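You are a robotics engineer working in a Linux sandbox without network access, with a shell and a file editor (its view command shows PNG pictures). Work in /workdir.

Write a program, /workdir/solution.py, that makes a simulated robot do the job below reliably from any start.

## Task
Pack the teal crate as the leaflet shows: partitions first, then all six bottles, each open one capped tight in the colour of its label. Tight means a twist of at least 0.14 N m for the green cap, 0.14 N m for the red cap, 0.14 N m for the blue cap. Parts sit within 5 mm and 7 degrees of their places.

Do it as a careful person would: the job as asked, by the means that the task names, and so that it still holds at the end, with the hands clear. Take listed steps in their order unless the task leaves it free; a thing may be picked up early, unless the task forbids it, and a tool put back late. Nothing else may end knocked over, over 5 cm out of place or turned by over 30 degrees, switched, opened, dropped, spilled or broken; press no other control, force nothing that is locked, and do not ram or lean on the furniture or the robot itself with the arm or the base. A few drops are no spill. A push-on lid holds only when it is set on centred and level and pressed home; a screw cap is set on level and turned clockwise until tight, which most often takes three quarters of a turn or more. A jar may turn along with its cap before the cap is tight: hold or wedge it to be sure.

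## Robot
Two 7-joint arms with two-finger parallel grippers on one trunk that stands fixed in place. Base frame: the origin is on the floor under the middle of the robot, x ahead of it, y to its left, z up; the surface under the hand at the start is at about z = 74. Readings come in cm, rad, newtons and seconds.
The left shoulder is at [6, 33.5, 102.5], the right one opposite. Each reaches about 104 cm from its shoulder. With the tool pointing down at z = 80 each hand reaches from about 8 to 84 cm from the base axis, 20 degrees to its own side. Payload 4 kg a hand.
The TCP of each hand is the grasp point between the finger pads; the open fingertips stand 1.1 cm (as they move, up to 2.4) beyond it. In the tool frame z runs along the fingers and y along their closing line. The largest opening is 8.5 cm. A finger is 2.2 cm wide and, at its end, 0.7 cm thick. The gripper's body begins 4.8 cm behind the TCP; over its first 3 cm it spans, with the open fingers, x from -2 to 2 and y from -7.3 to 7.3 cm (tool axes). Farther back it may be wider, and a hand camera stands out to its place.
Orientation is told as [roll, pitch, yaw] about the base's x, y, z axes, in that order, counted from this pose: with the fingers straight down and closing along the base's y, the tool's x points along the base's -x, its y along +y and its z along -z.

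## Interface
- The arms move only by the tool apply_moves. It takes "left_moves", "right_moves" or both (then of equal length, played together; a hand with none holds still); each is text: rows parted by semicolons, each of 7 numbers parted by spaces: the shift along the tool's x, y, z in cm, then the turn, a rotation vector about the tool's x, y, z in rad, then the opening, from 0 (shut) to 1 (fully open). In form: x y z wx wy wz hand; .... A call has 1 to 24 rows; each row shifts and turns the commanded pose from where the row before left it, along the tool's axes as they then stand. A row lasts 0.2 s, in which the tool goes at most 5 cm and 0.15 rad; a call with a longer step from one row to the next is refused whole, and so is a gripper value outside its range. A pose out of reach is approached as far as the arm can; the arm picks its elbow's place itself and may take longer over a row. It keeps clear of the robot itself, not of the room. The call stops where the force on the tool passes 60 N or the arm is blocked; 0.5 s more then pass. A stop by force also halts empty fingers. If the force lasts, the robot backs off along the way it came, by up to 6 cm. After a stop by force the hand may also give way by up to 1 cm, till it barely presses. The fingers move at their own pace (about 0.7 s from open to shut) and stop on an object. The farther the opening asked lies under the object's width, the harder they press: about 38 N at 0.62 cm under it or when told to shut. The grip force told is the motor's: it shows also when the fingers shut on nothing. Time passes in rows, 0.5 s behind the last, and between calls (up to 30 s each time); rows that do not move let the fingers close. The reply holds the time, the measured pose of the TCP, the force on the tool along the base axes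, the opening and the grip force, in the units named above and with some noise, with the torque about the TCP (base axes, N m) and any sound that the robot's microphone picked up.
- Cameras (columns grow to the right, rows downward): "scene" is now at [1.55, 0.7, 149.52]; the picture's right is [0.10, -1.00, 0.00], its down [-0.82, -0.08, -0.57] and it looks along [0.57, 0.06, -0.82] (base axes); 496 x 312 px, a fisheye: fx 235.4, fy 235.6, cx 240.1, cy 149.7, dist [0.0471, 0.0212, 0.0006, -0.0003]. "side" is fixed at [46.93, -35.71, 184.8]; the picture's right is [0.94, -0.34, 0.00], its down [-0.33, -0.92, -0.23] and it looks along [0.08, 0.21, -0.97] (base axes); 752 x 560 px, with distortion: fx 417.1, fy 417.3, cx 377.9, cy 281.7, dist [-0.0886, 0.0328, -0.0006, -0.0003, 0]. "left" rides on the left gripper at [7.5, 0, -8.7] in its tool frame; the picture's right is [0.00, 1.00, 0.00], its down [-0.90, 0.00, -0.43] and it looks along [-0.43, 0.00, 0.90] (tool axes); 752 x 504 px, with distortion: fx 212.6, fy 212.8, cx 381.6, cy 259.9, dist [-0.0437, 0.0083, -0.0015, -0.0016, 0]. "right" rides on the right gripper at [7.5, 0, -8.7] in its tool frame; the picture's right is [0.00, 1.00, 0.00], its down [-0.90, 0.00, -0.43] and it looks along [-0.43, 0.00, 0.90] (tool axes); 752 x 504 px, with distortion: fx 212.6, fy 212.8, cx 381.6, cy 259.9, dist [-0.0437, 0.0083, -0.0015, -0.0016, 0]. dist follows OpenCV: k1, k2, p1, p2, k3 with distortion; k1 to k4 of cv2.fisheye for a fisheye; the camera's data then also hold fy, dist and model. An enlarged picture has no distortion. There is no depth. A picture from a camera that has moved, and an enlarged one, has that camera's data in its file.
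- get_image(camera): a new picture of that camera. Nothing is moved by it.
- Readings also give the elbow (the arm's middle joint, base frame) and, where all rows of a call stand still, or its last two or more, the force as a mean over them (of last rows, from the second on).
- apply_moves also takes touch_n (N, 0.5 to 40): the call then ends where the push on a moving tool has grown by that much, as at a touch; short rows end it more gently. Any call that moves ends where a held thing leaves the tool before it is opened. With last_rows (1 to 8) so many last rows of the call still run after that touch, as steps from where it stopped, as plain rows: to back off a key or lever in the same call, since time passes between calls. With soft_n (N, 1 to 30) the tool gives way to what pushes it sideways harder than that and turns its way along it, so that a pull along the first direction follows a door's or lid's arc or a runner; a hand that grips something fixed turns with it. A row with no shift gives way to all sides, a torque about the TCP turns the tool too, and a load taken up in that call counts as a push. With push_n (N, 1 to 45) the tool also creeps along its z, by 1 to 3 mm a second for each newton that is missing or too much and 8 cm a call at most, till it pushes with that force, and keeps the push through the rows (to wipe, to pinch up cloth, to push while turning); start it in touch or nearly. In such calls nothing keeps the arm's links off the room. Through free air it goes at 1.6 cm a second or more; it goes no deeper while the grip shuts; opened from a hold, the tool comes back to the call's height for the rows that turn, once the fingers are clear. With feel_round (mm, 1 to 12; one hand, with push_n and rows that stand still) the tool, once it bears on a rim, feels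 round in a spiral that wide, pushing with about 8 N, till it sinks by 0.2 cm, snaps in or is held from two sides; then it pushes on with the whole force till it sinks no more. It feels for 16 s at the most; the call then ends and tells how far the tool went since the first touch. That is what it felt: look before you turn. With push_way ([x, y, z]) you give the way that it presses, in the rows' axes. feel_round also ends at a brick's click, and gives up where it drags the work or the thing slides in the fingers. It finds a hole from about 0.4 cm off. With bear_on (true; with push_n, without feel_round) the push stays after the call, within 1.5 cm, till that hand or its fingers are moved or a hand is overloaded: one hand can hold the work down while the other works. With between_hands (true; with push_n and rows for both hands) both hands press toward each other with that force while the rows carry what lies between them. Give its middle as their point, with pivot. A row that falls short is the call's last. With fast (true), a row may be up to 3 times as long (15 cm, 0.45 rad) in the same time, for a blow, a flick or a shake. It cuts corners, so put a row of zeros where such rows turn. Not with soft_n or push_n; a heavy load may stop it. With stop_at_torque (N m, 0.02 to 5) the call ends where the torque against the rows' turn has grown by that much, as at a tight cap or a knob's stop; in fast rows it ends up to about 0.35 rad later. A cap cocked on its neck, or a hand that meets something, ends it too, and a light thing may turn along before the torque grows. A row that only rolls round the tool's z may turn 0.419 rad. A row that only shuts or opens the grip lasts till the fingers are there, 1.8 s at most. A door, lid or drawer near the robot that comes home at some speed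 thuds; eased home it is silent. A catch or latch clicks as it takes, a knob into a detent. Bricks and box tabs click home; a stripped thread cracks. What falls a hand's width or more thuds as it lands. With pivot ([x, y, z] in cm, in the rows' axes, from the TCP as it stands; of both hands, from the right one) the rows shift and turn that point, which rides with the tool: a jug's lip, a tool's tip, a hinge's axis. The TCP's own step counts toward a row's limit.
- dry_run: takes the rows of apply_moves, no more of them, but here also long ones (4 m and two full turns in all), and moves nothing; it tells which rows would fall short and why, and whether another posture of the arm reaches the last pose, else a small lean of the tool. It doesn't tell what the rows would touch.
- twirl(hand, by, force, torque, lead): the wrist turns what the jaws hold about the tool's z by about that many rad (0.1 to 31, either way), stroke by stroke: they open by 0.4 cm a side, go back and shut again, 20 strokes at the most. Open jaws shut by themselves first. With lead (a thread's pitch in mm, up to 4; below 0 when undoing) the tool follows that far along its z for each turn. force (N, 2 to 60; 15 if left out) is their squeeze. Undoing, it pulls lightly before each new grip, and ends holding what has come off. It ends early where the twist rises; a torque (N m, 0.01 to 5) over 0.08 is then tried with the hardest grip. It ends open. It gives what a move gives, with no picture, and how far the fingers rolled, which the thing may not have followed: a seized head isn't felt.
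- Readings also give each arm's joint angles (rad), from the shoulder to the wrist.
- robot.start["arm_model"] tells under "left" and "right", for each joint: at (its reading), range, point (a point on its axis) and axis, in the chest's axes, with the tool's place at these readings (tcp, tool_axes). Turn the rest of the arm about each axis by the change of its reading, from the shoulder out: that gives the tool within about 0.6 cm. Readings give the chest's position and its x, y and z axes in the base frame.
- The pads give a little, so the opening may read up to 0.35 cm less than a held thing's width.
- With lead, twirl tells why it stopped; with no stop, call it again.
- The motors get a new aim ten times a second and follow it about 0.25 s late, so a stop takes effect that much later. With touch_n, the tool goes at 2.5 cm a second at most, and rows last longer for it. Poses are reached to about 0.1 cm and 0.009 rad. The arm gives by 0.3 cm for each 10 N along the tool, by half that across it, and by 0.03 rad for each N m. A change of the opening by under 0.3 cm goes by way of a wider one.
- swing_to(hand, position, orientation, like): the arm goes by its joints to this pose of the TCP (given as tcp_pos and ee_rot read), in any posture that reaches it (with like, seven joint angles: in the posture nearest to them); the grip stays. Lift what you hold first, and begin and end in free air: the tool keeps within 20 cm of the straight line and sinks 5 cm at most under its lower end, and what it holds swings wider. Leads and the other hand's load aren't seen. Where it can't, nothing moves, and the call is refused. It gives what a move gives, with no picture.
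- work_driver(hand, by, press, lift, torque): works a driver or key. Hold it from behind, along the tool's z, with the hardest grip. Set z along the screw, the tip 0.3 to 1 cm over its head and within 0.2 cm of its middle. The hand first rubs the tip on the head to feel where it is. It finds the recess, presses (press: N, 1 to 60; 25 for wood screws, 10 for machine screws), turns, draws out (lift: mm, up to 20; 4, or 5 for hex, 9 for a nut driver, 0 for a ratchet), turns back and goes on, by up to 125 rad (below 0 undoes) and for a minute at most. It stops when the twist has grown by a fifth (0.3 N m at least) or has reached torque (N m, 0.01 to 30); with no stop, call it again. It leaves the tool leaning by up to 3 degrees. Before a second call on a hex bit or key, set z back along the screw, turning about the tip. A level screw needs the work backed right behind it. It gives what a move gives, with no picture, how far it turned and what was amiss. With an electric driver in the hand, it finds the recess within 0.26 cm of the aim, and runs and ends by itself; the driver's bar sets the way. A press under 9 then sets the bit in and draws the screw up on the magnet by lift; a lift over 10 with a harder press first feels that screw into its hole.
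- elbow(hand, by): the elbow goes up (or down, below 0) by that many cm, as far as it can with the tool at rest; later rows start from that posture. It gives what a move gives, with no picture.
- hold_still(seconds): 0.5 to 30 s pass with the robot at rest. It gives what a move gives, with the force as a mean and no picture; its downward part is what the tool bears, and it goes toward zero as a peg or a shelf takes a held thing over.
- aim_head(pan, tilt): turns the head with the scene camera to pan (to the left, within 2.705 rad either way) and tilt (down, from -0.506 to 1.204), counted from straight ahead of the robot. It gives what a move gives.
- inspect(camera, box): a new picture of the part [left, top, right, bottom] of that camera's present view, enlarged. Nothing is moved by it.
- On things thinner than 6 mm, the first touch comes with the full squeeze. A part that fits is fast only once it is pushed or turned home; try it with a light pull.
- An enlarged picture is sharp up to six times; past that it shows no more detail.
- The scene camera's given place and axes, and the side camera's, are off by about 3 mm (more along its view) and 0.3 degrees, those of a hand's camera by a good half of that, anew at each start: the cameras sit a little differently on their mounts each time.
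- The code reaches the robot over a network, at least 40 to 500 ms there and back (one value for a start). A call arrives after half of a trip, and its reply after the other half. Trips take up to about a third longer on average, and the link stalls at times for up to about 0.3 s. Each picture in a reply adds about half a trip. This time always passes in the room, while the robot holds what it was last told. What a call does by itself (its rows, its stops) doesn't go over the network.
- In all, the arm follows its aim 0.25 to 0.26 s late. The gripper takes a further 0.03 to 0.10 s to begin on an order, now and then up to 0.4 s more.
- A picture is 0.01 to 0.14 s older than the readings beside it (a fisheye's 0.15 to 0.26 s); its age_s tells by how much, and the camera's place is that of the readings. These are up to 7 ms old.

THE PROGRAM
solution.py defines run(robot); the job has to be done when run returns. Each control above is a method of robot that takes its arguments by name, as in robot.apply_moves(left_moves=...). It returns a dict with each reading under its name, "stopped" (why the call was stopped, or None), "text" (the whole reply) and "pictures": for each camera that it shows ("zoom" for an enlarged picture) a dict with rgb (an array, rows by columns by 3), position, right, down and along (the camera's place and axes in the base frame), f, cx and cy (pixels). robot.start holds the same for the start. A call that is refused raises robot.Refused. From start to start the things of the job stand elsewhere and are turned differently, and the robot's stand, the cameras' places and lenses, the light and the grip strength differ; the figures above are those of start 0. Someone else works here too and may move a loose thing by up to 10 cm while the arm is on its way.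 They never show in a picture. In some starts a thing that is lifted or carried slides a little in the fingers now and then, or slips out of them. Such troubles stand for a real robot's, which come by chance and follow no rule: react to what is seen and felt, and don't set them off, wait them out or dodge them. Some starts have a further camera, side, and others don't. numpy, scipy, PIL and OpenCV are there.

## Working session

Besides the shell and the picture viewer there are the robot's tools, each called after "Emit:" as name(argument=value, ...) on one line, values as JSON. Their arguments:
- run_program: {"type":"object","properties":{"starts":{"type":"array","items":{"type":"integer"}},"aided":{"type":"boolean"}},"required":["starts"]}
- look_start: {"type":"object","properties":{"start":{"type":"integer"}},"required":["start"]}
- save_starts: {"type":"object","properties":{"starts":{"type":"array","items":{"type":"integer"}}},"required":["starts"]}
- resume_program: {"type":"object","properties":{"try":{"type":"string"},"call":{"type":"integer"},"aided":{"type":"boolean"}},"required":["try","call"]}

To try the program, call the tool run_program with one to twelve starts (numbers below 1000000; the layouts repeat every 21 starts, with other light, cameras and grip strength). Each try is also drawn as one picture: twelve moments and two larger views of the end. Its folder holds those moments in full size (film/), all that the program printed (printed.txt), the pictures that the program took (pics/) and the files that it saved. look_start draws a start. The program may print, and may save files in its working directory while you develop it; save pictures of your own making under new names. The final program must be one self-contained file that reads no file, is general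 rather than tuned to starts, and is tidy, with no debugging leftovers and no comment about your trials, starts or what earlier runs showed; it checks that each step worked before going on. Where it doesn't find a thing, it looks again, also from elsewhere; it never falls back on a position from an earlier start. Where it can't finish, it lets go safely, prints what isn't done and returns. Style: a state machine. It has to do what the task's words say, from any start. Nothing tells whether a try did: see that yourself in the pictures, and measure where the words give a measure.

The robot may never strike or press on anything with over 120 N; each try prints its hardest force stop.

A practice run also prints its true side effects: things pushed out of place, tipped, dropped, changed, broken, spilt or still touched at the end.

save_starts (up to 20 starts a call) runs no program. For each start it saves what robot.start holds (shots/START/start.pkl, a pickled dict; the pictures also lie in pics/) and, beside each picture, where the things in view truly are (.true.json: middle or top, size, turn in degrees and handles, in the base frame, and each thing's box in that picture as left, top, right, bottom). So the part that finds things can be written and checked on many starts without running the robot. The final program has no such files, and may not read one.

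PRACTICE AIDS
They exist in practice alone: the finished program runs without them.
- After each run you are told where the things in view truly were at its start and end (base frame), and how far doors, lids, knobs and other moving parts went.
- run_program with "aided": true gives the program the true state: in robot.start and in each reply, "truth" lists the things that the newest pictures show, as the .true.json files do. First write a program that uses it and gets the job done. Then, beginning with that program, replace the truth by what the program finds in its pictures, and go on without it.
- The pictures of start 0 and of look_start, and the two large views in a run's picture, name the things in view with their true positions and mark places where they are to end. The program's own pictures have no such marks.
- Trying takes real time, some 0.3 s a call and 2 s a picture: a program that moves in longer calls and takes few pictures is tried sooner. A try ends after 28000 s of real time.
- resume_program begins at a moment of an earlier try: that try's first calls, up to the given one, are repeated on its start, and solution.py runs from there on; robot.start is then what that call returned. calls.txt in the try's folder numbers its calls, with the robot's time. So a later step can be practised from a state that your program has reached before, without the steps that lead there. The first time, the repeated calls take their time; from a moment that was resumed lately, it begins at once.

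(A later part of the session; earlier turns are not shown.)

```bash
cd /workdir && cat src/1_model.py
```

```text
"""Packs the teal sauce crate as its leaflet shows: partitions, capped bottles, open bottles, caps.

Lengths are in cm, angles in rad. A pose is (x, y, z, roll, pitch, yaw) in the base frame; a frame is its
4 x 4 matrix. A thing's frame lies in the middle of its foot. A hand's frame lies in its TCP, with x pointing
away from its camera, y along the closing line and z up towards the wrist.
"""
import contextlib
import itertools
from dataclasses import dataclass, replace

import cv2
import numpy as np
from scipy import ndimage
from scipy.sparse.csgraph import dijkstra
from scipy.spatial.transform import Rotation

TABLE = 74.0
CLEAR = TABLE + 16.2            # whatever is above this passes over every bottle, also those in the crate
ALOFT = TABLE + 24.0            # a hand that swings at this height stays above every bottle
OVERHEAD = TABLE + 37.0         # and at this height so does whatever it holds
CRATE_FLOOR, CRATE_RIM = 0.5, 6.8
PITCH = 5.4                     # from one cell of the crate to the next
PLATE_HEIGHT, PLATE_THICKNESS = 6.0, 0.3
HOLDER_TOP, GROOVE_FLOOR, GROOVES = 2.0, 0.6, (-3.8, 0.0, 3.8)
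CAP_RADIUS, CAP_HEIGHT = 1.6, 1.6
CAP_HOME = 12.7                 # height of a cap's foot on its bottle when it is screwed down
FULL_OPENING = 8.5
TURN = 2 * np.pi

# Name, colour of the contents, colour of label and cap, cell (column, row), whether it comes capped.
BOTTLES = (
    ("ketchup", "dark red", "white", (-1, 1), True),
    ("fish sauce", "brown", "yellow", (0, 1), True),
    ("chilli sauce", "orange", "black", (1, 1), True),
    ("vinegar", "cream", "green", (-1, -1), False),
    ("soy sauce", "black", "red", (0, -1), False),
    ("cooking oil", "gold", "blue", (1, -1), False),
)


# ---------------------------------------------------------------------------------------------- geometry

def frame(pose):
    pose = np.asarray(pose, float)
    flat = pose.reshape(-1, 6)
    result = np.tile(np.eye(4), (len(flat), 1, 1))
    result[:, :3, :3] = Rotation.from_euler("xyz", flat[:, 3:]).as_matrix()
    result[:, :3, 3] = flat[:, :3]
    return result.reshape(pose.shape[:-1] + (4, 4))


def at(x=0.0, y=0.0, z=0.0, roll=0.0, pitch=0.0, yaw=0.0):
    """Frames from pose parts, which may be arrays."""
    return frame(np.stack(np.broadcast_arrays(x, y, z, roll, pitch, yaw), -1))


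def pose_of(frames):
    angles = Rotation.from_matrix(frames[..., :3, :3].reshape(-1, 3, 3)).as_euler("xyz")
    return np.concatenate([frames[..., :3, 3], angles.reshape(frames.shape[:-2] + (3,))], -1)


def carried(frames, points):
    """Points given in the frames' axes, in the axes that the frames are given in."""
    return points @ np.swapaxes(frames[..., :3, :3], -1, -2) + frames[..., None, :3, 3]


def lifted(poses, rise):
    result = np.array(poses, float)
    result[..., 2] += rise
    return result


def nudged(frames, changes, pivots=None):
    """The frames after changes that are given in the pivots' axes, or else in level axes at the frames."""
    if pivots is None:
        pivots = at(*np.moveaxis(frames[..., :3, 3], -1, 0), yaw=np.arctan2(-frames[..., 0, 1], frames[..., 1, 1]))
    return pivots @ frame(changes) @ np.linalg.inv(pivots) @ frames


def levelled(place):
    """The frame tipped about its origin until the axis that is nearest to upright is so."""
    axis = place[:3, abs(place[2, :3]).argmax()]
    result = place.copy()
    result[:3, :3] = Rotation.align_vectors([(0, 0, np.sign(axis[2]))], [axis])[0].as_matrix() @ place[:3, :3]
    return result


def wrapped(angle):
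    return (angle + np.pi) % TURN - np.pi


def norm(vectors):
    return np.linalg.norm(vectors, axis=-1)


def distance(before, after):
    """How far a thing has moved, with a turn counted at 8 cm from its middle."""
    return norm(after[..., :3, 3] - before[..., :3, 3]) + 8 * norm(after[..., :3, 0] - before[..., :3, 0])


def ring(radius, z, count=12):
    angles = np.arange(count) * TURN / count
    return np.stack([radius * np.cos(angles), radius * np.sin(angles), np.full(count, z)], 1)


def grid(*axes):
    return np.array(list(itertools.product(*axes)), float)


def outline(half_x, half_y, z, spacing=0.7):
    xs, ys = (np.linspace(-half, half, int(2 * half / spacing) + 2) for half in (half_x, half_y))
    return np.vstack([grid(xs, (-half_y, half_y), [z]), grid((-half_x, half_x), ys, [z])])


def fingertips(opening):
    """How far the fingertips stand beyond the TCP; the fingers swing on an arc."""
    return np.sqrt(5.75 ** 2 - (opening / 2 - 0.57) ** 2) - 3.3


def hand_boxes(opening):
    """The half of a hand with y > 0 as boxes, each with its span in x, y and z."""
    pad, tip = opening / 2, -fingertips(opening)
    return np.array([
        [(-1.1, 1.1), (pad, pad + 0.75), (tip, tip + 0.6)],
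        [(-1.1, 1.1), (pad, pad + 1.3), (tip + 0.6, tip + 3.75)],
        [(-2.0, 2.0), (pad, min(pad + 3.5, 7.3)), (tip + 3.7, 4.8)],
        [(-2.2, 2.2), (0.0, 6.3 + pad / 4), (4.8, 7.8)],
        [(-4.4, 5.7), (0.0, 4.6), (7.8, 35.0)],
        [(-9.7, -3.7), (0.0, 2.2), (8.3, 11.7)],
        [(-7.5, 0.0), (0.0, 4.6), (15.0, 18.5)],
    ])


def hand_skin(opening, spacing=1.0):
    """Points along the edges of a hand's boxes."""
    points = []
    for box in hand_boxes(opening):
        for axis, (low, high) in enumerate(box):
            spans = list(box)
            spans[axis] = np.linspace(low, high, int((high - low) / spacing) + 2)
            points.append(grid(*spans))
    points = np.vstack(points)
    return np.vstack([points, points * (1, -1, 1)])


def clearance(poses, opening, obstacles):
    """The gap between a hand at each of the poses and the nearest obstacle point or the table."""
    frames, boxes = frame(poses), hand_boxes(opening)
    corners = hand_skin(opening, spacing=100)
    gaps = carried(frames, corners)[..., 2].min(-1) - TABLE + 0.5
    for index, inverse in enumerate(np.linalg.inv(frames)):
        local = carried(inverse, obstacles)
        local = local[(norm(local[:, :2]) < 12) & (local[:, 2] > -4.5)]
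        if len(local):
            local[:, 1] = abs(local[:, 1])
            outside = abs(local[:, None] - boxes.mean(2)) - np.ptp(boxes, axis=2) / 2
            gap = norm(np.maximum(outside, 0)) + np.minimum(outside.max(2), 0)
            gaps[index] = min(gaps[index], gap.min())
    return gaps


# ------------------------------------------------------------------------------------------------ things

BOARD = at(y=6.7, z=13.25, roll=1.103)      # the middle of the leaflet, which leans back from its front edge


@dataclass
class Piece:
    """A convex piece of a thing, of one colour."""
    colour: str
    corners: np.ndarray
    spots: np.ndarray           # points that show its colour
    facing: np.ndarray = None   # the way each spot faces, if another piece may hide it


def block(colour, half_x, half_y, low, high, spacing=3.0):
    spots = [outline(half_x - 0.1, half_y - 0.1, z, spacing) for z in (low, high)]
    return Piece(colour, grid((-half_x, half_x), (-half_y, half_y), (low, high)), np.vstack(spots))


def turned(colour, *profile):
    """A round piece from the radii and heights of its profile."""
    radii, heights = np.transpose(profile)
    slope = (radii[0] - radii[-1]) / np.ptp(heights)
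    levels = heights[0] + np.ptp(heights) * np.array([0.2, 0.7])
    spots = [ring(np.interp(z, heights, radii) - 0.04, z, 11) for z in levels]
    return Piece(colour, np.vstack([ring(*point, 48) for point in profile]), np.vstack(spots),
                 np.tile(ring(1, slope, 11), (2, 1)))


def cap_piece(colour, foot):
    corners = [ring(radius, foot + z, 48) for radius, z in ((1.58, 0.05), (1.58, 1.43), (1.48, 1.58))]
    return Piece(colour, np.vstack(corners), np.vstack([ring(1.3, foot + z, 7) for z in (0.2, 1.5)]))


@dataclass(eq=False)
class Thing:
    name: str
    kind: str                   # leaflet, crate, holder, plate, bottle or cap
    colour: str                 # of a bottle: that of its label
    contents: str = ""
    length: float = 0.0
    capped: bool = False
    seat: np.ndarray = None     # its place in the crate's frame
    bottle: "Thing" = None      # the bottle that a cap belongs on
    frame: np.ndarray = None    # where it was last seen
    traces: tuple = ()          # where on the table it was, each time it was lost from sight
    base: "Thing" = None        # the crate or holder that it stands in
    tight: bool = False
    failures: int = 0

    @property
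    def position(self):
        return self.frame[:3, 3]

    @property
    def packed(self):
        return self.base is not None and self.base.kind == "crate"

    @property
    def round(self):
        return self.kind in ("bottle", "cap")

    @property
    def fallen(self):
        """Whether it is a part that neither stands on the table nor is in the holder or in its place."""
        stands = self.round and self.frame[2, 2] > 0.999 and abs(self.position[2] - TABLE) < 0.1
        return self.seat is not None and self.base is None and not stands

    @property
    def middle(self):
        return self.frame @ at(z=self.height / 2)

    @property
    def height(self):
        return {"plate": PLATE_HEIGHT, "cap": CAP_HEIGHT, "bottle": CAP_HOME + CAP_HEIGHT}[self.kind]

    @property
    def width(self):
        """What the gripper reads when it holds the thing."""
        if self.kind == "plate":
            return PLATE_THICKNESS
        return 2.5 if self.kind == "bottle" and not self.capped else 3.15

    @property
    def ends(self):
        """The two ends of its foot, in its own frame."""
        return grid((-self.length / 2, self.length / 2), [0], [0])

    def is_over(self, crate):
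        """Whether its middle lies in or above the crate."""
        return (abs(np.linalg.solve(crate.frame, self.middle)[:2, 3]) < (1.5 * PITCH, PITCH)).all()

    def lose(self):
        if self.frame is not None:
            self.traces += (self.middle[:2, 3],)
        self.frame, self.base, self.tight = None, None, False

    def rest(self):
        """Takes it to touch the table, or to stand or lie level on that or the holder, if it very nearly does."""
        axis, rise = (2, self.height / 2) if self.round else (1, PLATE_THICKNESS / 2)
        level = TABLE + rise + HOLDER_TOP * (self.middle[2, 3] - rise > TABLE + HOLDER_TOP / 2)
        if abs(self.frame[2, axis]) > 0.997 and abs(self.middle[2, 3] - level) < 0.35:
            middle = at(*self.middle[:3, 3]) if self.frame[2, 2] > 0.9 else levelled(self.middle)
            middle[2, 3] = level
            self.frame = middle @ at(z=-self.height / 2)
        elif self.skin()[:, 2].min() < TABLE + 0.4:
            self.frame = at(z=TABLE - self.skin()[:, 2].min()) @ self.frame

    def pieces(self):
        """What a camera sees of the thing."""
        if self.kind == "leaflet":
            return [Piece("paper", carried(BOARD, outline(21.0, 14.85, 0, 100)),
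                          carried(BOARD, outline(20.4, 14.3, 0, 3)))]
        if self.kind == "crate":
            return [block("teal", 8.18, 5.44, 0.0, 6.7), block("teal", 9.46, 3.56, 6.18, 6.58),
                    block("teal", 8.16, 5.68, 6.13, 6.66), block("teal", 8.16, 5.68, 0.25, 0.8)]
        if self.kind == "holder":
            return [Piece("wood", grid((-8.47, 8.47), (-5.47, 5.47), (0.0, 1.98)),
                          grid(np.linspace(-8.1, 8.1, 10), (-5.1, -2.7, -1.1, 1.1, 2.7, 5.1), [2.0]))]
        if self.kind == "plate" and self.base:
            return [block("tan", self.length / 2 - 0.02, PLATE_THICKNESS / 2, 5.84, 5.84, spacing=0.4)]
        if self.kind == "plate":
            half = self.length / 2 - 0.02
            return [Piece("card", grid((-half, half), (-0.15, 0.15), (0.05, 5.9)),
                          grid(np.linspace(0.4 - half, half - 0.4, 10), [0], (0.45, 2.1, 3.9, 5.5)))]
        if self.kind == "cap":
            return [cap_piece(self.colour, 0.0)]
        return [turned(self.contents, (2.15, 0.5), (2.25, 4.15)), turned(self.colour, (2.32, 4.15), (2.32, 7.92)),
                turned(self.contents, (2.28, 7.92), (2.02, 9.0), (1.58, 10.35))
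                ] + [cap_piece(self.colour, CAP_HOME)] * self.capped

    def solids(self):
        """The corners of convex solids that make up what the thing hides."""
        if self.kind == "crate":
            ends = grid((-8.1, -2.7, 2.7, 8.1), (-5.5, 0, 5.5), [0])[[0, 1, 2, 5, 8, 11, 10, 9, 6, 3, 0]]
            solids = [np.vstack([wall, lifted(wall, CRATE_RIM)]) for wall in zip(ends, ends[1:])]
            solids += [grid((8.1 * side, 9.5 * side), (-3.6, 3.6), [6.5]) for side in (1, -1)]
        elif self.kind == "plate":
            solids = [grid((-self.length / 2, self.length / 2), (-0.15, 0.15), (0, PLATE_HEIGHT))]
        else:
            solids = [piece.corners for piece in self.pieces()]
        return [carried(self.frame, corners) for corners in solids]

    def surroundings(self, margin):
        """The corners of a box round the thing."""
        corners = np.vstack([piece.corners for piece in self.pieces()])
        low, high = corners.min(0) - margin, corners.max(0) + margin
        heights = (-margin, high[2]) if self.fallen else (0, high[2] - margin)
        return carried(self.frame, grid((low[0], high[0]), (low[1], high[1]), heights))

    def halo(self):
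        """Points just outside its first piece."""
        if self.kind == "plate":
            return carried(at(z=PLATE_HEIGHT / 2, roll=np.pi / 2), outline(self.length / 2 + 0.7, 3.7, 0, 2.0))
        return ring(2.2, 0.8) if self.kind == "cap" else ring(3.0, 2.0)

    def plain_patch(self):
        """Points that look all alike if the thing is the right way up: a cap's top, or across from the slots.

        Those of a partition come as a row of upright strokes for each slot.
        """
        if self.kind == "cap":
            return np.vstack([ring(radius, CAP_HEIGHT, 16) for radius in np.arange(0.6, 1.45, 0.08)])
        slots, heights = ((-PITCH / 2, PITCH / 2), (0.8, 2.4)) if self.length > 2 * PITCH else ([0], (3.6, 5.2))
        strokes = grid(np.linspace(-0.7, 0.7, 21), [0], np.linspace(*heights, 7)).reshape(21, 7, 3)
        return np.array([strokes + (x, 0, 0) for x in slots])

    def skin(self):
        """Points on the thing that a hand has to stay clear of."""
        if self.kind == "leaflet":
            points = [carried(BOARD, grid(np.linspace(-22, 22, 25), np.linspace(-15, 15.5, 18), [0.7]))]
        elif self.kind == "crate":
            points = [outline(8.25, 5.7, z) for z in (CRATE_RIM, 3.8, 1.0)] + [
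                outline(7.95, 5.25, CRATE_RIM), grid((-9.5, 9.5), np.linspace(-3.6, 3.6, 9), [6.2]),
                grid((-3.2, -2.2, 2.2, 3.2), (-4.65, 4.65), [6.1]), grid((-7.35, 7.35), (-0.5, 0.5), [6.1])]
        elif self.kind == "holder":
            points = [grid(np.linspace(-8.5, 8.5, 18), np.linspace(-5.5, 5.5, 12), [2.0]), outline(8.5, 5.5, 0.6)]
        elif self.kind == "plate":
            heights = (PLATE_HEIGHT, 4.5) if self.base else np.linspace(0, PLATE_HEIGHT, 7)
            points = [outline(self.length / 2, PLATE_THICKNESS / 2, z, 0.5) for z in heights]
        elif self.kind == "cap":
            points = [ring(radius, z) for radius, z in ((0.7, 1.6), (1.6, 1.6), (1.6, 0.8), (1.6, 0.0))]
        else:
            neck = ((0.7, 14.3), (1.6, 14.3), (1.6, 12.7)) if self.capped else ((1.3, 14.0), (1.5, 12.4))
            body = ((1.4, 11.0), (1.8, 10.0), (2.1, 9.0), (2.3, 7.8), (2.3, 5.2), (2.3, 2.6), (2.2, 0.2))
            points = [ring(radius, z) for radius, z in neck + body]
        return carried(self.frame, np.vstack(points))


def skins(things, *but):
    """The points that a hand has to stay clear of, from all things whose place is known but the given ones."""
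    return np.vstack([np.zeros((1, 3))] + [thing.skin() for thing in things
                                           if thing.frame is not None and thing not in but])


def parts_list():
    """The partitions, bottles and caps, in the leaflet's order."""
    plates = [Thing("long partition", "plate", "tan", length=15.6, seat=at(z=CRATE_FLOOR))] + [
        Thing(f"{which} short partition", "plate", "tan", length=10.2,
              seat=at(x=side * PITCH / 2, z=CRATE_FLOOR, yaw=np.pi / 2))
        for which, side in (("first", -1), ("second", 1))]
    bottles = [Thing(f"{name} bottle", "bottle", label, contents, capped=capped,
                     seat=at(column * PITCH, row * PITCH / 2, CRATE_FLOOR))
               for name, contents, label, (column, row), capped in BOTTLES]
    caps = [Thing(f"{bottle.colour} cap", "cap", bottle.colour, bottle=bottle, seat=bottle.seat @ at(z=CAP_HOME))
            for bottle in bottles if not bottle.capped]
    return plates + bottles + caps


class Trouble(Exception):
    """A step did not work out."""
```

```bash
cd /workdir && cat src/3b_eyes.py
```

```text
def ring_middle(picture, point):
    """Where, near the point, lies the middle of the rings that a bottle's mouth shows from straight above."""
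    offsets = np.arange(-0.6, 0.61, 0.03)
    middles = point + grid(offsets, offsets, [0])
    rings = np.array([ring(radius, 0, 28) for radius in np.arange(0.7, 1.7, 0.035)])
    colours = picture.read(cv2.GaussianBlur(picture.rgb, None, 1.5), middles[:, None, None] + rings)[0]
    steps = np.tanh(15 * np.diff(colours, axis=1)).mean(2)
    return middles[(steps ** 2).sum((1, 2)).argmax()]


# The least score with which a thing counts as found, the same where it is expected and seen steeply from above,
# and how far from a frame its outline is looked for.
SURE = {"leaflet": 0.15, "crate": 0.3, "holder": 0.2, "plate": 0.3, "bottle": 0.14, "cap": 0.22}
LIKELY = {"crate": 0.2, "holder": 0.2, "plate": 0.15, "bottle": 0.055, "cap": 0.16}
SPREAD = {"leaflet": (0.6, 0.6, 0, 0, 0, 0.04), "crate": (0.6, 0.6, 0, 0, 0, 0.06), "holder": (0.6, 0.6, 0, 0, 0, 0.06),
          "plate": (0.3, 0.1, 0, 0, 0, 0.005), "bottle": (0.4, 0.4, 0, 0, 0, 0), "cap": (0.4, 0.4, 0, 0, 0, 0)}
GROOVED, SEATED = 0.38, 0.42    # the least scores for a partition in a groove of the holder, and down in the crate
WORKSPACE = (38, 94), (-64, 58)


def places(thing, reach=None):
    """Frames on the table, all over it or within reach of the thing, so close together that none is missed."""
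    step = 1.2 if thing.round else 2.0
    if reach is None:
        xs, ys = (np.arange(*span, step) for span in WORKSPACE)
    else:
        xs, ys = thing.position[:2, None] + step * np.arange(-(reach // step), reach // step + 1)
    yaw = -np.pi / 2 if thing.frame is None else pose_of(thing.frame)[5]
    x, y, yaw = grid(xs, ys, [0] if thing.round else yaw + np.arange(-6, 6) * np.pi / 12).T
    return at(x, y, TABLE, yaw=yaw)


class Eyes:
    """Takes the pictures and keeps the things' frames up to date."""

    def __init__(self, robot, arms, things):
        self.robot, self.arms, self.things = robot, {arm.name: arm for arm in arms}, things
        self.lenses = dict(robot.start["pictures"])
        self.mounts = {arm.name: np.linalg.inv(frame(arm.pose)) @ camera_frame(self.lenses[arm.name]) for arm in arms}
        self.corrections = {arm.name: np.eye(4) for arm in arms}
        self.head_shift = np.zeros(3)
        self.table_colours = {}
        robot.aim_head(pan=0.0, tilt=0.9)
        self.lenses["scene"] = robot.get_image(camera="scene")["pictures"]["scene"]

    # Pictures

    def box(self, camera, points):
        """The part of a camera's view in which the points lie."""
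        lens, arm = self.lenses[camera], self.arms.get(camera)
        local = carried(np.linalg.inv(frame(arm.pose) @ self.mounts[camera] if arm else camera_frame(lens)), points)
        radius = np.minimum(np.arctan2(norm(local[:, :2]), local[:, 2]), 1.2)
        if lens.get("model") != "fisheye":
            radius = np.tan(radius)
        radius *= 1 + lens["dist"][0] * radius ** 2 + lens["dist"][1] * radius ** 4
        pixels = local[:, :2] * (lens["f"] * radius / norm(local[:, :2]))[:, None] + (lens["cx"], lens["cy"])
        size = np.array(lens["rgb"].shape[1::-1]) - 1
        low = np.clip(pixels.min(0), 0, size - 40)
        return [int(value) for value in (*low, *np.clip(pixels.max(0), low + 40, size))]

    def robot_solids(self, camera):
        """The parts of the robot that may be in a camera's way."""
        solids, cube = [], grid(*[(-6, 6)] * 3)
        for name, arm in self.arms.items():
            solids += [carried(frame(arm.pose), grid(*box) * (1, side, 1))
                       for box in hand_boxes(arm.width)[:4 if name == camera else None] for side in (1, -1)]
            if name != camera:
                solids += [point + cube for point in arm.links(arm.joints)]
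        return solids

    def picture(self, camera, points):
        """An enlarged picture of the points, with its colours relative to the table's."""
        arm = self.arms.get(camera)
        reply = (arm or self.arms["left"]).call("inspect", camera=camera, box=self.box(camera, points))
        data = reply["pictures"]["zoom"]
        place = camera_frame(data)
        if arm:
            mount = self.mounts[camera]
            place[:3, 3] = arm.pose[:3] + place[:3, :3] @ mount[:3, :3].T @ mount[:3, 3]
            place = place @ self.corrections[camera]
        else:
            place[:3, 3] += self.head_shift
        picture = Picture(data, place, self.robot_solids(camera))
        colour = picture.table_colour()
        if colour is not None:
            self.table_colours[camera] = colour
        picture.rgb /= self.table_colours.get(camera, 170.0)
        return picture

    def overview(self, camera, ys=WORKSPACE[1]):
        return self.picture(camera, grid(np.linspace(*WORKSPACE[0], 5), np.linspace(*ys, 7), (TABLE, CLEAR)))

    def head_views(self):
        return [self.overview("scene", ys) for ys in ((WORKSPACE[1][0], 6), (-10, WORKSPACE[1][1]))]

    def mask(self, pictures, thing):
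        """Marks what the other things hide of the given one."""
        solids, lookalikes = [], []
        for other in self.things:
            if other.frame is None or other is thing or other.bottle and other.packed:
                continue
            if other is not thing.bottle or not thing.packed:
                (lookalikes if other.colour == thing.colour else solids).extend(other.solids())
        for picture in pictures:
            picture.hide_behind(solids, lookalikes)

    # Calibration

    def calibrate_hand(self, arm, pictures, crate):
        """Finds how the hand's camera sits on its mount, from pictures of the crate from several sides."""
        def place(change, picture):
            return picture.camera @ np.linalg.inv(picture.camera @ frame(change[6:])) @ crate.frame @ frame(change[:6])

        self.mask(pictures, crate)
        fit = align(crate.pieces(), pictures, place, [0.3, 0.3, 0, 0, 0, 0.015] + [0.17] * 3 + [0.003] * 3)
        if fit.quality < 0.6:
            raise Trouble(f"its pictures from the {arm.name} hand do not agree")
        self.corrections[arm.name] = self.corrections[arm.name] @ frame(fit.change[6:])
        self.put(crate, crate.frame @ frame(fit.change[:6]))

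    def calibrate_head(self, crate):
        pictures = [self.picture("scene", crate.surroundings(8))]
        self.mask(pictures, crate)
        seen = seek(crate.pieces(), pictures, places(crate, 2), SPREAD["crate"])
        if seen.score > SURE["crate"]:
            self.head_shift += crate.position - seen.frame[:3, 3]

    # Finding things

    def put(self, thing, place):
        """Notes a thing's new frame; what stands in it has moved along."""
        for part in self.things:
            if part.base is thing and part.frame is not None:
                part.frame = place @ np.linalg.inv(thing.frame) @ part.frame
        thing.frame = place

    def find(self, thing, pictures, frames, least=SURE):
        """Looks for the thing near the given frames. Tells whether it is there."""
        self.mask(pictures, thing)
        return self.accept(thing, seek(thing.pieces(), pictures, frames, SPREAD[thing.kind]), least[thing.kind])

    def accept(self, thing, seen, least):
        if seen.score > least:
            self.put(thing, seen.frame)
        return seen.score > least

    def find_tumbled(self, thing, pictures, points):
        """Looks for a part that may lie any way round, at the given points. Tells whether it is there."""
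        self.mask(pictures, thing)
        if not self.accept(thing, seek_tumbled(thing, pictures, points), 1.2 * SURE[thing.kind]):
            return False
        ways = sorted((thing.frame, thing.frame @ at(z=thing.height, roll=np.pi)), key=lambda way: -way[2, 2])
        if thing.kind == "cap":
            thing.frame = ways[int(unevenness(pictures, carried(ways[0], thing.plain_patch())) > 0.22)]
        elif thing.kind == "plate":
            thing.frame = min(ways, key=lambda way: slottedness(pictures, thing, way))
        thing.rest()
        return True

    def find_plates(self, pictures, holder):
        """Looks for the missing partitions, the long one first, in those grooves of the holder that are free."""
        def best(plate, groove):
            x, y = grid(np.arange(-8.4, 8.5, 0.2), groove + np.arange(-0.6, 0.7, 0.2)).T
            return seek(plate.pieces(), pictures, holder.frame @ at(x, y, GROOVE_FLOOR), SPREAD["plate"])

        taken = np.array([np.linalg.solve(holder.frame, thing.frame)[1, 3]
                          for thing in self.things if thing.base is holder])
        plates = [thing for thing in self.things if thing.kind == "plate" and thing.frame is None]
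        for plate in plates:
            plate.base = holder
        self.mask(pictures, plates[0])
        shorts = {groove: best(plates[-1], groove) for groove in GROOVES if (abs(taken - groove) > 1.5).all()}
        for plate in plates:
            seen = {groove: best(plate, groove) for groove in shorts}
            groove = max(seen, key=lambda groove: seen[groove].score)
            if self.accept(plate, seen[groove], max(GROOVED, 0.7 * shorts[groove].score)):
                del shorts[groove]
            else:
                plate.lose()

    def locate(self, arm, thing):
        """Looks closely at where a thing should be, if need be with the head too. Tells whether it is there."""
        in_holder, pictures = thing.base and not thing.packed, []
        view = thing.surroundings(2.5)
        if in_holder:
            view = np.vstack([thing.base.surroundings(2), thing.surroundings(0.8)])
        for camera in (arm.name, "scene"):
            pictures.append(self.picture(camera, view))
            if in_holder and not self.find(thing.base, pictures, places(thing.base, 2), LIKELY):
                continue
            self.mask(pictures, thing)
            pieces, fallen = thing.pieces(), thing.fallen
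            spread = np.repeat((0.3, 0.03), 3) if fallen else np.array(SPREAD[thing.kind])
            seen = [sight(pieces, pictures, thing.frame, share * spread, thing.middle if fallen else None)
                    for share in (0.5, 1.2, 3.0)[:3 if fallen else 1 + thing.round]]
            if thing.base is None and not fallen:
                seen.append(seek(pieces, pictures, places(thing, 2.5), spread))
            least = SEATED if thing.kind == "plate" and thing.packed else LIKELY[thing.kind]
            if self.accept(thing, surest(seen), least):
                if fallen:
                    thing.rest()
                return True
        return False

    def locate_mouth(self, arm, bottle):
        """Finds the mouth of an open bottle that stands right under the hand's camera."""
        mouth = bottle.position + (0, 0, 13.0)
        bottle.frame = at(*ring_middle(self.picture(arm.name, mouth + ring(3, 0)), mouth) - (0, 0, 13.0))

    def refresh(self, arm):
        """Looks over the table and follows the loose things that have been moved. Tells whether there were any."""
        pictures, moved = [self.overview("scene"), self.overview(arm.name)], False
        for thing in self.things:
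            if thing.frame is not None and thing.base is None and thing is not arm.load and not thing.fallen:
                self.mask(pictures, thing)
                before, frames = thing.frame, places(thing, 12)
                here, *around = colour_scores(thing.pieces(), np.vstack([before[None], frames]), pictures)
                gone = here < 0.8 * max(around) and (thing.kind != "cap" or here < 0.2)
                if gone and self.find(thing, pictures, frames):
                    moved |= distance(before, thing.frame) > 1
        return moved

    def in_hand(self, arm, hold):
        """The hand's frame in that of its load, as seen. A partition shows only its edge to the hand that holds it."""
        load, hand = arm.load, frame(arm.pose)
        cameras, swing = (self.lenses.keys() - {"side"}, 0.08) if load.kind == "plate" else ([arm.name], 0.02)
        pictures = [self.picture(camera, load.surroundings(2)) for camera in sorted(cameras)]
        self.mask(pictures, load)
        seen = sight(load.pieces(), pictures, hand @ np.linalg.inv(hold), (0.15, 0.03, 0.5, 0, swing, 0),
                     hand @ at(z=-1.4))
        return np.linalg.inv(seen.frame) @ hand
```

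```bash
cd /workdir && cat src/4b_rescue.py; cat src/2_arm.py; cat build.sh dev/sub.py dev/x_cling.py
```

```text
# -------------------------------------------------------------------------- planning for what has fallen

GAPE = 1.4                      # how much wider than a fallen thing the fingers come
STEEPEST = np.radians(63)       # how far a hand may lean down at the table


@dataclass
class Rescue:
    cost: float
    pick: Grasp
    landing: Grasp              # the hand that brings the thing upright, to the table or to its seat
    giving: Grasp = None        # both hands in mid-air, if the thing has to pass from one to the other
    taking: Grasp = None


def all_holds(thing):
    """All sorts of holds on a thing: for each sort its width, the hand's frames in the thing's, and their risks."""
    if thing.kind == "plate":
        offsets = (0, -PITCH / 2, PITCH / 2, 1.5 - thing.length / 2, thing.length / 2 - 1.5)
        x, z, pitch, flip = grid(offsets, (0.1, 1.6, 4.4, 5.9), YAWS, (0, np.pi)).T
        shallow = abs(z - PLATE_HEIGHT / 2) > 2
        tips = [(thing.width, at(x, 0, z, pitch=pitch) @ at(z=-0.8, yaw=flip), 4.0 * shallow)]
        x, face, depth, lean, flip = grid(offsets, (-1, 1), (0.3, 0.7, 1.3), (0, -0.35, 0.35), (0, np.pi)).T
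        tips += [(PLATE_HEIGHT - 0.15, at(x, 0, PLATE_HEIGHT / 2, roll=face * np.pi / 2)
                  @ at(z=1.1 * np.sin(abs(lean)) - depth, pitch=lean, yaw=flip), (1 + 3 * abs(lean)) / depth - 1)]
    else:
        pitch, yaw = grid(YAWS, np.arctan2(*thing.frame[2, 1::-1]) + YAWS[::2]).T
        spots = ((thing.width, 13.3, 0.8), (4.5, 6.5, 1.2)) if thing.kind == "bottle" else (
            (thing.width, 0.8, 0.1), (thing.width, 0.8, 0.5))
        tips = [(width, at(z=z, pitch=pitch, yaw=yaw) @ at(z=-depth), 0 * yaw) for width, z, depth in spots]
    return [(width, frames @ at(z=fingertips(width)), risk) for width, frames, risk in tips]


def lean_of(hands):
    return np.arccos(np.clip(hands[..., 2, 2], -1, 1))


def off_centre(place, thing, holds):
    """What speaks against each hold for the twist that the thing's weight has on it."""
    return 0.04 * norm((place @ holds)[..., :2, 3] - (place @ at(z=thing.height / 2))[:2, 3]) ** 2


def plan_picks(arms, thing, things):
    """The best ways to take the thing as it lies; they vary after failures, so that a try is not just repeated."""
    picks, random = [], np.random.default_rng(thing.failures)
    for arm, (width, holds, risk) in itertools.product(arms, all_holds(thing)):
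        lowest = carried(thing.frame @ holds, hand_skin(width, spacing=100))[..., 2].min(1)
        possible = (lean_of(thing.frame @ holds) < STEEPEST) & (lowest > TABLE - 0.2)
        holds = holds[possible]
        if len(holds):
            routes = descents(arm, thing.frame @ holds, np.eye(4), rise=4.5)
            postures, cost = rate_descents(arm, routes, width + GAPE, skins(things))
            cost += crowding(routes[:, 2], width, skins(things, thing)) / 4
            cost += risk[possible] + 2 * lean_of(thing.frame @ holds) ** 2 + off_centre(thing.frame, thing, holds)
            cost += np.where(lean_of(holds) < STEEPEST, lean_of(holds) ** 2, 5)
            cost += random.uniform(0, max(thing.failures - 1, 0) / 2, len(cost))
            picks += [Grasp(cost[index], arm, holds[index], width, width + GAPE, routes[index], postures[index, 0])
                      for index in np.argsort(cost)[:10] if np.isfinite(cost[index])]
    return sorted(picks, key=lambda pick: pick.cost)


def plan_landing(arm, thing, hold, width, seat, things):
    """The best way to bring a partition that is held so to its seat, or anything else to a bare spot of the table."""
    obstacles = skins(things, thing)
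    if thing.round:
        spots = grid(np.arange(47, 68, 3), np.arange(-40, 36, 3))
        room = np.minimum(norm(spots[:, None] - obstacles[:, :2]).min(1), 11)
        spot = spots[(norm(spots - (54, 14 * arm.side)) - 8 * room).argmin()]
        routes = descents(arm, at(*spot, TABLE, yaw=YAWS), hold, rise=3.0)
    else:
        routes = place_routes(arm, thing, stands_of(thing, seat, may_tip=False)[0], hold)
    postures, cost = rate_descents(arm, routes, width + SLACK, obstacles)
    best = cost.argmin()
    cost = cost[best] + off_centre(np.eye(4), thing, hold) * 3 + 2 * lean_of(hold) ** 2
    return Grasp(cost, arm, hold, width, width + GAPE, routes[best], postures[best, 0])


def second_holds(thing, pick):
    """The best holds from above, with their widths, that keep clear of the thing and of the hand that has it."""
    far_up = at(z=2 * OVERHEAD)
    first = np.vstack([carried(far_up @ pick.hold @ at(z=back), hand_skin(opening, spacing=0.7))
                       for back, opening in ((0, pick.width), (0, pick.opening), (2, pick.opening), (5, pick.opening))])
    obstacles = np.vstack([first, carried(far_up @ np.linalg.inv(thing.frame), thing.skin())])
    width, holds, risk = all_holds(thing)[thing.kind == "cap"]
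    holds = holds[(lean_of(holds) < 0.8) & (risk == 0)]
    cost = 3 * off_centre(np.eye(4), thing, holds) + 2 * lean_of(holds) ** 2
    cost += np.max([crowding(pose_of(far_up @ holds @ at(z=back)), width + GAPE, obstacles) for back in (0, 2, 5)], 0)
    return [(cost[index], holds[index], width) for index in np.argsort(cost)[:5] if np.isfinite(cost[index])]


def plan_meeting(thing, pick, landing, things):
    """Where in mid-air the thing best passes from the hand that picks it up to the one that lands it."""
    random = np.random.default_rng(thing.failures)
    spots = at(*random.uniform((54, -8, OVERHEAD), (64, 8, OVERHEAD + 3), (4000, 3)).T)
    spots[:, :3, :3] = Rotation.random(len(spots), random).as_matrix()
    spots = spots @ at(z=-thing.height / 2)
    cost = np.zeros(len(spots))
    for grasp in (pick, landing):
        poses = pose_of(spots @ grasp.hold)
        cost += 2 * norm((spots @ grasp.hold)[:, :3, 2] - (-0.3, 0.75 * grasp.arm.side, 0.6)) ** 2
        cost[(abs(poses[:, 3]) > 2) | (abs(poses[:, 4]) > 1.2)] = np.inf
    likely = np.argsort(cost)[:150]
    cost, ways = cost[likely], []
    for grasp in (pick, landing):
        routes = descents(grasp.arm, spots[likely] @ grasp.hold, np.eye(4), rise=9.0)[:, 1:]
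        postures, strain = rate_descents(grasp.arm, routes, grasp.opening, skins(things, thing))
        links = grasp.arm.links(postures)
        cost += strain + 0.1 * norm(postures[:, 0] - grasp.joints) ** 2
        cost += np.where(links[..., 2].min((1, 2)) > CLEAR + 8, 0, np.inf)
        ways.append((routes, postures, links[:, 1]))
    cost += [closeness(one[None], other)[0] for one, other in zip(ways[0][2], ways[1][2])]
    best = cost.argmin()
    return [replace(grasp, cost=cost[best], route=routes[best], joints=postures[best, 0])
            for grasp, (routes, postures, _) in zip((pick, landing), ways)]


def plan_rescue(arms, thing, seat, things):
    """The best way to get the thing upright, with one hand or else with both, or None."""
    picks, plans = plan_picks(arms, thing, things), []
    for pick in [pick for pick in picks if lean_of(pick.hold) < STEEPEST][:12]:
        landing = plan_landing(pick.arm, thing, pick.hold, pick.width, seat, things)
        plans.append(Rescue(pick.cost + landing.cost, pick, landing))
    for pick in picks:
        if cheapest(plans) and cheapest(plans).cost < pick.cost + 8:
            break
        other = arms[pick.arm is arms[0]]
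        landing = cheapest(replace(landing, cost=landing.cost + cost) for cost, hold, width in second_holds(thing, pick)
                           for landing in [plan_landing(other, thing, hold, width, seat, things)])
        if landing:
            giving, taking = plan_meeting(thing, pick, landing, things)
            plans.append(Rescue(pick.cost + landing.cost + giving.cost / 2 + 3, pick, landing, giving, taking))
    return cheapest(plans)


@dataclass
class Shove:
    cost: float
    arm: Arm
    route: np.ndarray           # poses aloft, just above where the fingers set on, there, and where they end
    joints: np.ndarray
    on_top: bool                # whether they drag the thing from above rather than push it from behind


def prospect(arms, thing, shift, things):
    """What speaks against the thing as it would lie on the table after the shift."""
    moved = replace(thing)
    if thing.kind == "plate":
        moved.frame = at(*thing.middle[:3, 3], roll=np.pi / 2, yaw=pose_of(thing.frame)[5]) @ at(z=-thing.height / 2)
    moved.frame = at(*shift, TABLE - moved.skin()[:, 2].min()) @ moved.frame
    picks = plan_picks(arms, moved, [moved if other is thing else other for other in things])
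    far = min(norm(moved.middle[:2, 3] - arm.shoulder[:2]) for arm in arms)
    return min(picks[0].cost if picks else 40, 40) + max(far - 66, 0) / 2 + max(48 - moved.middle[0, 3], 0) * 3


def rate_shifts(arms, thing, things):
    """Shifts along the table, and what speaks against each as the first leg of a way to a new, open spot."""
    skin, others = thing.skin(), [other for other in things if other.frame is not None and other is not thing]
    cells = grid(*[np.arange(-21, 22)] * 2) @ at(yaw=pose_of(thing.frame)[5])[:2, :2].T
    heights = relief(others, 0, skin[:, :2] + cells[:, None]).reshape(43, 43, -1)
    overlaps = np.clip(heights + TABLE - skin[:, 2].min() - 0.3, 0, 2).mean(2)
    propped = (heights[::3, ::3] > 0).mean(2).ravel()
    nodes, shifts = grid(*[np.arange(0, 43, 3)] * 2), cells.reshape(43, 43, 2)[::3, ::3].reshape(-1, 2)
    legs, here = nodes - nodes[:, None], len(nodes) // 2
    passed = np.int32(np.rint(nodes[:, None, None] + np.linspace(0, 1, 14)[:, None] * legs[:, :, None]))
    along = overlaps[passed[..., 0], passed[..., 1]]
    cost = np.where(norm(legs) < 14, 4 + norm(legs) / 4 + 80 * (along.max(2) - along[..., 0]), np.inf)
    for trace in thing.traces:
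        cost += 8 * (norm(thing.middle[:2, 3] + shifts - trace) < 2.5)
    onward, prospects = dijkstra(cost), np.full(len(nodes), 45.0)
    for goal in np.argsort(onward[here])[1:]:
        if onward[here, goal] + 6 < (onward[here] + prospects).min() and propped[goal] < 0.1:
            prospects[goal] = 200 * propped[goal] + prospect(arms, thing, shifts[goal], things)
    return np.delete(shifts, here, 0), np.delete(cost[here] + (onward + prospects).min(1), here)


def finger_spots(thing, shift):
    """Where fingertips may set on to shift the thing: frames, what speaks against each, and which lie on it."""
    heading = np.arctan2(shift[1], shift[0])
    aside, level = grid((0, -1.2, 1.2), (0.05, HOLDER_TOP + 0.05)).T
    lines = at(*thing.middle[:2, 3], TABLE + level, yaw=heading) @ at(y=aside)
    ahead, across, above = np.moveaxis(carried(np.linalg.inv(lines), thing.skin()), 2, 0)
    behind = np.where((abs(across) < 1.3) & (above > -0.1), ahead, 0).min(1) - 2.2
    struck = ((abs(across) < 0.55) & (above > 0.15)).any(1)
    spots = [(lines[index] @ at(x=behind[index]), 2 + abs(aside[index]), False) for index in np.flatnonzero(struck)]
    if thing.kind == "plate" and abs(thing.frame[2, 1]) > 0.85:
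        offsets = grid((0, -2, 2), [0], (0, -1.8, 1.8))
        points = carried(thing.middle, offsets)
        costs = norm(offsets) + 6 * (points[:, 2] - points[:, 2].min()) + 30 * norm(thing.frame[:2, 1])
        spots += [(at(*point, yaw=heading) @ at(z=0.3), cost, True) for point, cost in zip(points, costs)]
    return map(np.array, zip(*spots))


def plan_shove(arms, thing, things):
    """The best way to push or drag the thing with shut fingers to where it can be taken, or None."""
    obstacles, plans = skins(things, thing), []
    pitch, yaw = grid((0, -0.4, 0.4), YAWS[::3]).T
    hands = at(z=1.1 * np.sin(abs(pitch)), pitch=pitch, yaw=yaw) @ at(z=fingertips(0))
    shifts, shift_costs = rate_shifts(arms, thing, things)
    shift_costs += np.random.default_rng(thing.failures).uniform(0, thing.failures / 2, len(shifts))
    for shift, shift_cost in zip(shifts[np.argsort(shift_costs)], np.sort(shift_costs)):
        if shift_cost + 2 > min([60] + [plan.cost for plan in plans]):
            break
        spots, spot_cost, on_top = finger_spots(thing, shift)
        way = np.outer(np.where(on_top, 1, 1 + 1.5 / norm(shift)), (*shift, 0, 0, 0, 0)).repeat(len(hands), 0)
        for arm in arms:
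            routes = descents(arm, spots[:, None], hands, rise=4.0)
            postures, cost = rate_descents(arm, routes, 0, obstacles)
            pushes = routes[:, 2:] + way[:, None] * [[0.3], [1]]
            cost += rate_descents(arm, pushes, 0, obstacles)[1] + (spot_cost[:, None] + abs(pitch)).ravel()
            best = cost.argmin()
            plans.append(Shove(shift_cost + cost[best], arm, np.vstack([routes[best], pushes[best, 1]]),
                               postures[best, 0], on_top[best // len(hands)]))
    return cheapest(plans)


# -------------------------------------------------------------------------------------------------- arms

class Arm:
    """One arm: its readings, its moves, and a model of its joints to rehearse moves with."""

    TO_TOOL = np.array([-1.0, 1.0, -1.0])       # from the hand's axes to those of the rows
    UPRIGHT = np.array([0.0, 0.5, 0.0, 1.3, 0.0, np.pi - 1.8, 0.0])
    WRIST = 30.95                               # from the TCP to the wrist

    def __init__(self, robot, name, readings):
        self.robot, self.name, self.readings = robot, name, readings
        self.side = 1 if name == "left" else -1
        model = readings["arm_model"][name]
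        chest = np.eye(4)
        chest[:3, :3], chest[:3, 3] = np.transpose(readings["chest axes"]), readings["chest position"]
        self.zero, self.limits = np.array(model["at"]), np.array(model["range"])
        self.points = carried(chest, np.array(model["point"]))
        self.axes = np.array(model["axis"]) @ chest[:3, :3].T
        self.axes /= norm(self.axes)[:, None]
        self.end = np.eye(4)
        self.end[:3, :3], self.end[:3, 3] = np.transpose(model["tool_axes"]) * self.TO_TOOL, model["tcp"]
        self.end = chest @ self.end
        self.shoulder = self.points[1]
        self.aim = self.unwound(self.reading("tcp_pos", "ee_rot"), self.joints)
        self.opening = FULL_OPENING
        self.load = self.hold = None            # the thing in the hand, and the hand's frame in that thing's frame
        self.grasp = None                       # how it was taken, and the way to put it down
        self.rest = self.unwound([40.0, 44.0 * self.side, TABLE + 36, 0.0, -0.4, -1.0 * self.side])
        self.rest_joints = self.posture(self.rest)

    # Readings

    def reading(self, *names):
        return np.hstack([self.readings[f"{self.name}_{name}"] for name in names])

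    @property
    def joints(self):
        return self.reading("joint angles")

    @property
    def width(self):
        return self.reading("grip_width")[0]

    @property
    def pose(self):
        return self.near_aim(self.reading("tcp_pos", "ee_rot"))

    @property
    def downwards(self):
        """The way down, in the axes of the rows."""
        return (-frame(self.aim)[2, :3] * self.TO_TOOL).tolist()

    @property
    def holding(self):
        """Whether the fingers stand as far apart as the load is wide."""
        return bool(self.load) and abs(self.width - self.grasp.width) < (0.17 if self.grasp.width < 1 else 0.35)

    def near_aim(self, poses):
        """The same poses with their yaw within half a turn of the present aim."""
        return np.concatenate([poses[..., :5], self.aim[5] + wrapped(poses[..., 5:] - self.aim[5])], -1)

    def unwound(self, poses, joints=None):
        """The same poses with the yaw that keeps the last joint within its range, or that goes with its angle."""
        poses = np.array(poses, float)
        out = poses[..., :3] - self.shoulder
        middle = np.arctan2(out[..., 1], out[..., 0]) + np.pi - (0 if joints is None else self.side * joints[6])
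        poses[..., 5] = middle + wrapped(poses[..., 5] - middle)
        return poses

    # Model

    def chain(self, joints):
        """For each set of joint angles: the hand's frame, and a point on each joint's axis and its direction."""
        total = np.tile(np.eye(4), (len(joints), 1, 1))
        points, axes = np.empty((2, len(joints), 7, 3))
        for index, (point, axis) in enumerate(zip(self.points, self.axes)):
            points[:, index], axes[:, index] = total[:, :3, :3] @ point + total[:, :3, 3], total[:, :3, :3] @ axis
            step = np.tile(np.eye(4), (len(joints), 1, 1))
            step[:, :3, :3] = Rotation.from_rotvec(np.outer(joints[:, index] - self.zero[index], axis)).as_matrix()
            step[:, :3, 3] = point - step[:, :3, :3] @ point
            total = total @ step
        return total @ self.end, points, axes

    def links(self, joints):
        """Points along the arm from its shoulder to its gripper, for each set of joint angles."""
        points = self.chain(joints.reshape(-1, 7))[1][:, (1, 3, 5, 6)]
        points = [points[:, :-1] + share * np.diff(points, axis=1) for share in np.linspace(0, 1, 6)]
        return np.concatenate(points, 1).reshape(joints.shape[:-1] + (-1, 3))

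    def follow(self, joints, goals):
        """One step of least joint motion towards the goal frames, and how far off they were."""
        hand, points, axes = self.chain(joints)
        jacobian = np.concatenate([np.cross(axes, hand[:, None, :3, 3] - points) / 100, axes], 2)
        turn = Rotation.from_matrix(goals[:, :3, :3] @ np.swapaxes(hand[:, :3, :3], 1, 2)).as_rotvec()
        error = np.hstack([(goals[:, :3, 3] - hand[:, :3, 3]) / 100, turn])
        weights = np.linalg.solve(np.swapaxes(jacobian, 1, 2) @ jacobian + 3e-5 * np.eye(6), error[..., None])
        return joints + np.clip((jacobian @ weights)[..., 0], -0.5, 0.5), 100 * norm(error)

    def rehearse(self, routes, joints=None):
        """Plays routes of poses through, from the given joint angles or else from an elbow-up posture.

        Returns the joint angles at each pose and each route's strain, infinite where the arm cannot follow.
        """
        count = len(routes)
        from_upright = joints is None
        joints = np.tile(self.UPRIGHT if from_upright else joints, (count, 1))
        last = self.unwound(pose_of(self.chain(joints[:1])[0]), joints[0])
        postures, room = [], np.full((count, 7), np.inf)
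        for goal in np.swapaxes(routes, 0, 1):
            way = goal - last
            steps = int(max(norm(way[:, :3]).max() / 7, abs(way[:, 3:]).max() / 0.35)) + 1
            for share in np.append(np.arange(1, steps + 1) / steps, [1, 1]):
                goals = frame(last + share * way)
                joints, miss = self.follow(self.follow(joints, goals)[0], goals)
                if postures or (not from_upright and share > 0.3) or share == 1:
                    room = np.minimum(room, np.minimum(joints - self.limits[:, 0], self.limits[:, 1] - joints))
            room[miss > 0.1] = 0
            postures.append(joints)
            last = goal
        strain = 12 * (np.maximum(0.5 - room, 0) ** 2).sum(1)
        return np.stack(postures, 1), np.where(room.min(1) > 0.13, strain, np.inf)

    def posture(self, pose):
        """Joint angles for the pose, with the elbow up."""
        postures, strain = self.rehearse(pose[None, None])
        if np.isinf(strain[0]):
            raise Trouble(f"the {self.name} hand does not reach {pose[:3].round()}")
        return postures[0, 0]

    def aloft(self, poses, rise=0.0):
        """The poses at a height from which the arm may swing, and higher by at least the given rise."""
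        return self.eased(lifted(poses, np.maximum(ALOFT - poses[..., 2], rise)))

    def overhead(self, pose):
        """The pose at a height from which the arm may swing with a load."""
        return self.eased(lifted(pose, max(OVERHEAD - pose[2], 0)))

    def eased(self, poses, reach=70.5):
        """The poses, tipped outwards about the TCP as far as it takes to bring the wrist within reach."""
        frames = frame(poses)
        out = frames[..., :3, 3] - self.shoulder
        axis = np.cross(out, (0, 0, 1))
        axis /= norm(axis)[..., None]
        for _ in range(40):
            too_far = norm(out + self.WRIST * frames[..., :3, 2]) > reach
            if not too_far.any():
                break
            tip = Rotation.from_rotvec((0.02 * too_far[..., None] * axis).reshape(-1, 3)).as_matrix()
            frames[..., :3, :3] = tip.reshape(frames.shape[:-2] + (3, 3)) @ frames[..., :3, :3]
        result = pose_of(frames)
        result[..., 5] = poses[..., 5] + wrapped(result[..., 5] - poses[..., 5])
        return result

    # Moves

    def call(self, control, **arguments):
        reply = getattr(self.robot, control)(**arguments)
        self.readings.update(reply)
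        if self.load:
            self.load.frame = frame(self.pose) @ np.linalg.inv(self.hold)
        return reply

    def move(self, *poses, pace=2.5, spin=0.13, opening=None, **options):
        """Goes through the poses by so many cm and rad a row (pace may be one for each). Tells why it stopped."""
        path = [self.aim]
        for pose, step in zip(poses, np.broadcast_to(pace, len(poses))):
            way = pose - path[-1]
            count = int(max(norm(way[:3]) / step, norm(way[3:]) / spin)) + 1
            path += list(path[-1] + np.outer(np.arange(1, count + 1) / count, way))
        if opening is not None:
            self.opening = opening
        frames = frame(path)
        steps = np.linalg.inv(frames[:-1]) @ frames[1:]
        rows = np.column_stack([steps[:, :3, 3] * self.TO_TOOL,
                                Rotation.from_matrix(steps[:, :3, :3]).as_rotvec() * self.TO_TOOL,
                                np.full(len(steps), self.opening / FULL_OPENING)])
        for first in range(0, len(rows), 24):
            text = ";".join(" ".join(f"{value:.5f}" for value in row) for row in rows[first:first + 24])
            stopped = self.call("apply_moves", **{f"{self.name}_moves": text}, **options)["stopped"]
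            self.aim = path[min(first + 24, len(rows))]
            if stopped:
                self.resync(path[first:first + 25])
                return stopped
        if "push_n" in options or norm((self.pose - self.aim)[:3]) > 0.6:
            self.aim = self.pose
        return None

    def resync(self, path):
        """Takes the measured pose, which lies somewhere on the path, as the aim."""
        self.aim = min(path, key=lambda pose: abs(wrapped(pose[5] - self.pose[5])))
        self.aim = self.pose

    def go(self, *poses, **options):
        """A move through free air that has to arrive."""
        stopped = self.move(*poses, **options)
        if stopped or norm((self.pose - poses[-1])[:3]) > 1.0:
            raise Trouble(f"the {self.name} hand did not get through: {stopped or 'out of reach'}")

    def settle(self, pose, tolerance=0.05):
        """Goes to the pose and takes out what error is left."""
        self.go(pose, pace=1.0)
        for _ in range(3):
            self.wait()
            error = pose - self.pose
            if norm(error[:3]) + 5 * norm(error[3:]) < 2 * tolerance:
                break
            self.move(self.aim + 0.8 * error)
            self.aim = np.array(pose)

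    def take(self, thing, grasp):
        """Shuts the fingers on the thing."""
        self.grip(0)
        self.load, self.grasp, self.hold = thing, grasp, grasp.hold
        if not self.holding:
            raise Trouble(f"the fingers of the {self.name} hand shut to {self.width} cm")

    def grip(self, opening):
        return self.move(self.aim, opening=opening)

    def wait(self, seconds=0.5):
        self.call("hold_still", seconds=seconds)

    def halfway(self, joints):
        """The posture halfway to the given one, raised so that the hand does not sag."""
        postures = np.linspace(self.joints, joints, 3)
        hands, points, axes = self.chain(postures)
        sag = max(hands[::2, 2, 3].mean() - hands[1, 2, 3], 0)
        rises = np.cross(axes[1], hands[1, :3, 3] - points[1])[:, 2]
        return np.clip(postures[1] + sag * rises / (rises @ rises), *(self.limits + (0.1, -0.1)).T)

    def swing(self, pose, joints):
        """Goes by the joints to the pose, into the posture next to the given one; in stages if that is refused."""
        for _ in range(6):
            joints = self.follow(joints[None], frame(pose)[None])[0][0]
        try:
            self.call("swing_to", hand=self.name, position=pose[:3].tolist(),
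                      orientation=wrapped(pose[3:]).tolist(), like=joints.tolist())
        except self.robot.Refused as refusal:
            if abs(joints - self.joints).max() < 0.5:
                raise Trouble(f"the {self.name} arm cannot swing there: {refusal}")
            stage = self.halfway(joints)
            self.swing(pose_of(self.chain(stage[None])[0][0]), stage)
            self.swing(pose, joints)
        self.aim = self.unwound(pose, self.joints)
        if norm((self.pose - self.aim)[:3]) > 1.0:
            self.aim = self.unwound(self.pose, self.joints)
            raise Trouble(f"the {self.name} arm did not end its swing")

#!/bin/sh
# ./build.sh [dev files...]
cd /workdir && cat src/1_model.py src/2_arm.py src/3_sight.py src/3b_eyes.py src/4_plan.py src/4b_rescue.py src/5_job.py "$@" > solution.py && python -c "import ast;ast.parse(open('solution.py').read())" && wc -l solution.py
def sub(path, *pairs):
    path='/workdir/'+path;s=open(path).read()
    for a,b in zip(pairs[::2],pairs[1::2]):
        assert s.count(a)==1,(path,a,s.count(a))
        s=s.replace(a,b)
    open(path,'w').write(s)

# ---- dev only: after one cap is screwed on, its bottle is drawn out of its cell and let go, to practise what follows
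@patch(Packer, "release")
def _(f, self):
    arm, k = self.arm, int(10 * self.holder.position[0]) % 3
    if self.thing is self.parts[DEV.setdefault("which", 9 + k)] and not DEV.get("clung"):
        DEV["clung"] = True
        side = self.crate.frame[:3, 0] * (0.5 if self.thing is self.parts[11] else -0.5)
        arm.move(lifted(arm.aim, 8.5), lifted(arm.aim, 8.5) + (*side, 0, 0, 0), pace=1.0); arm.aim = arm.pose
        arm.grip(FULL_OPENING); arm.wait(1.0); say("   CLUNG", self.thing.name)
    return f(self)
_run = run
def run(robot):
    _run(robot); raise SystemExit("dev build")
```

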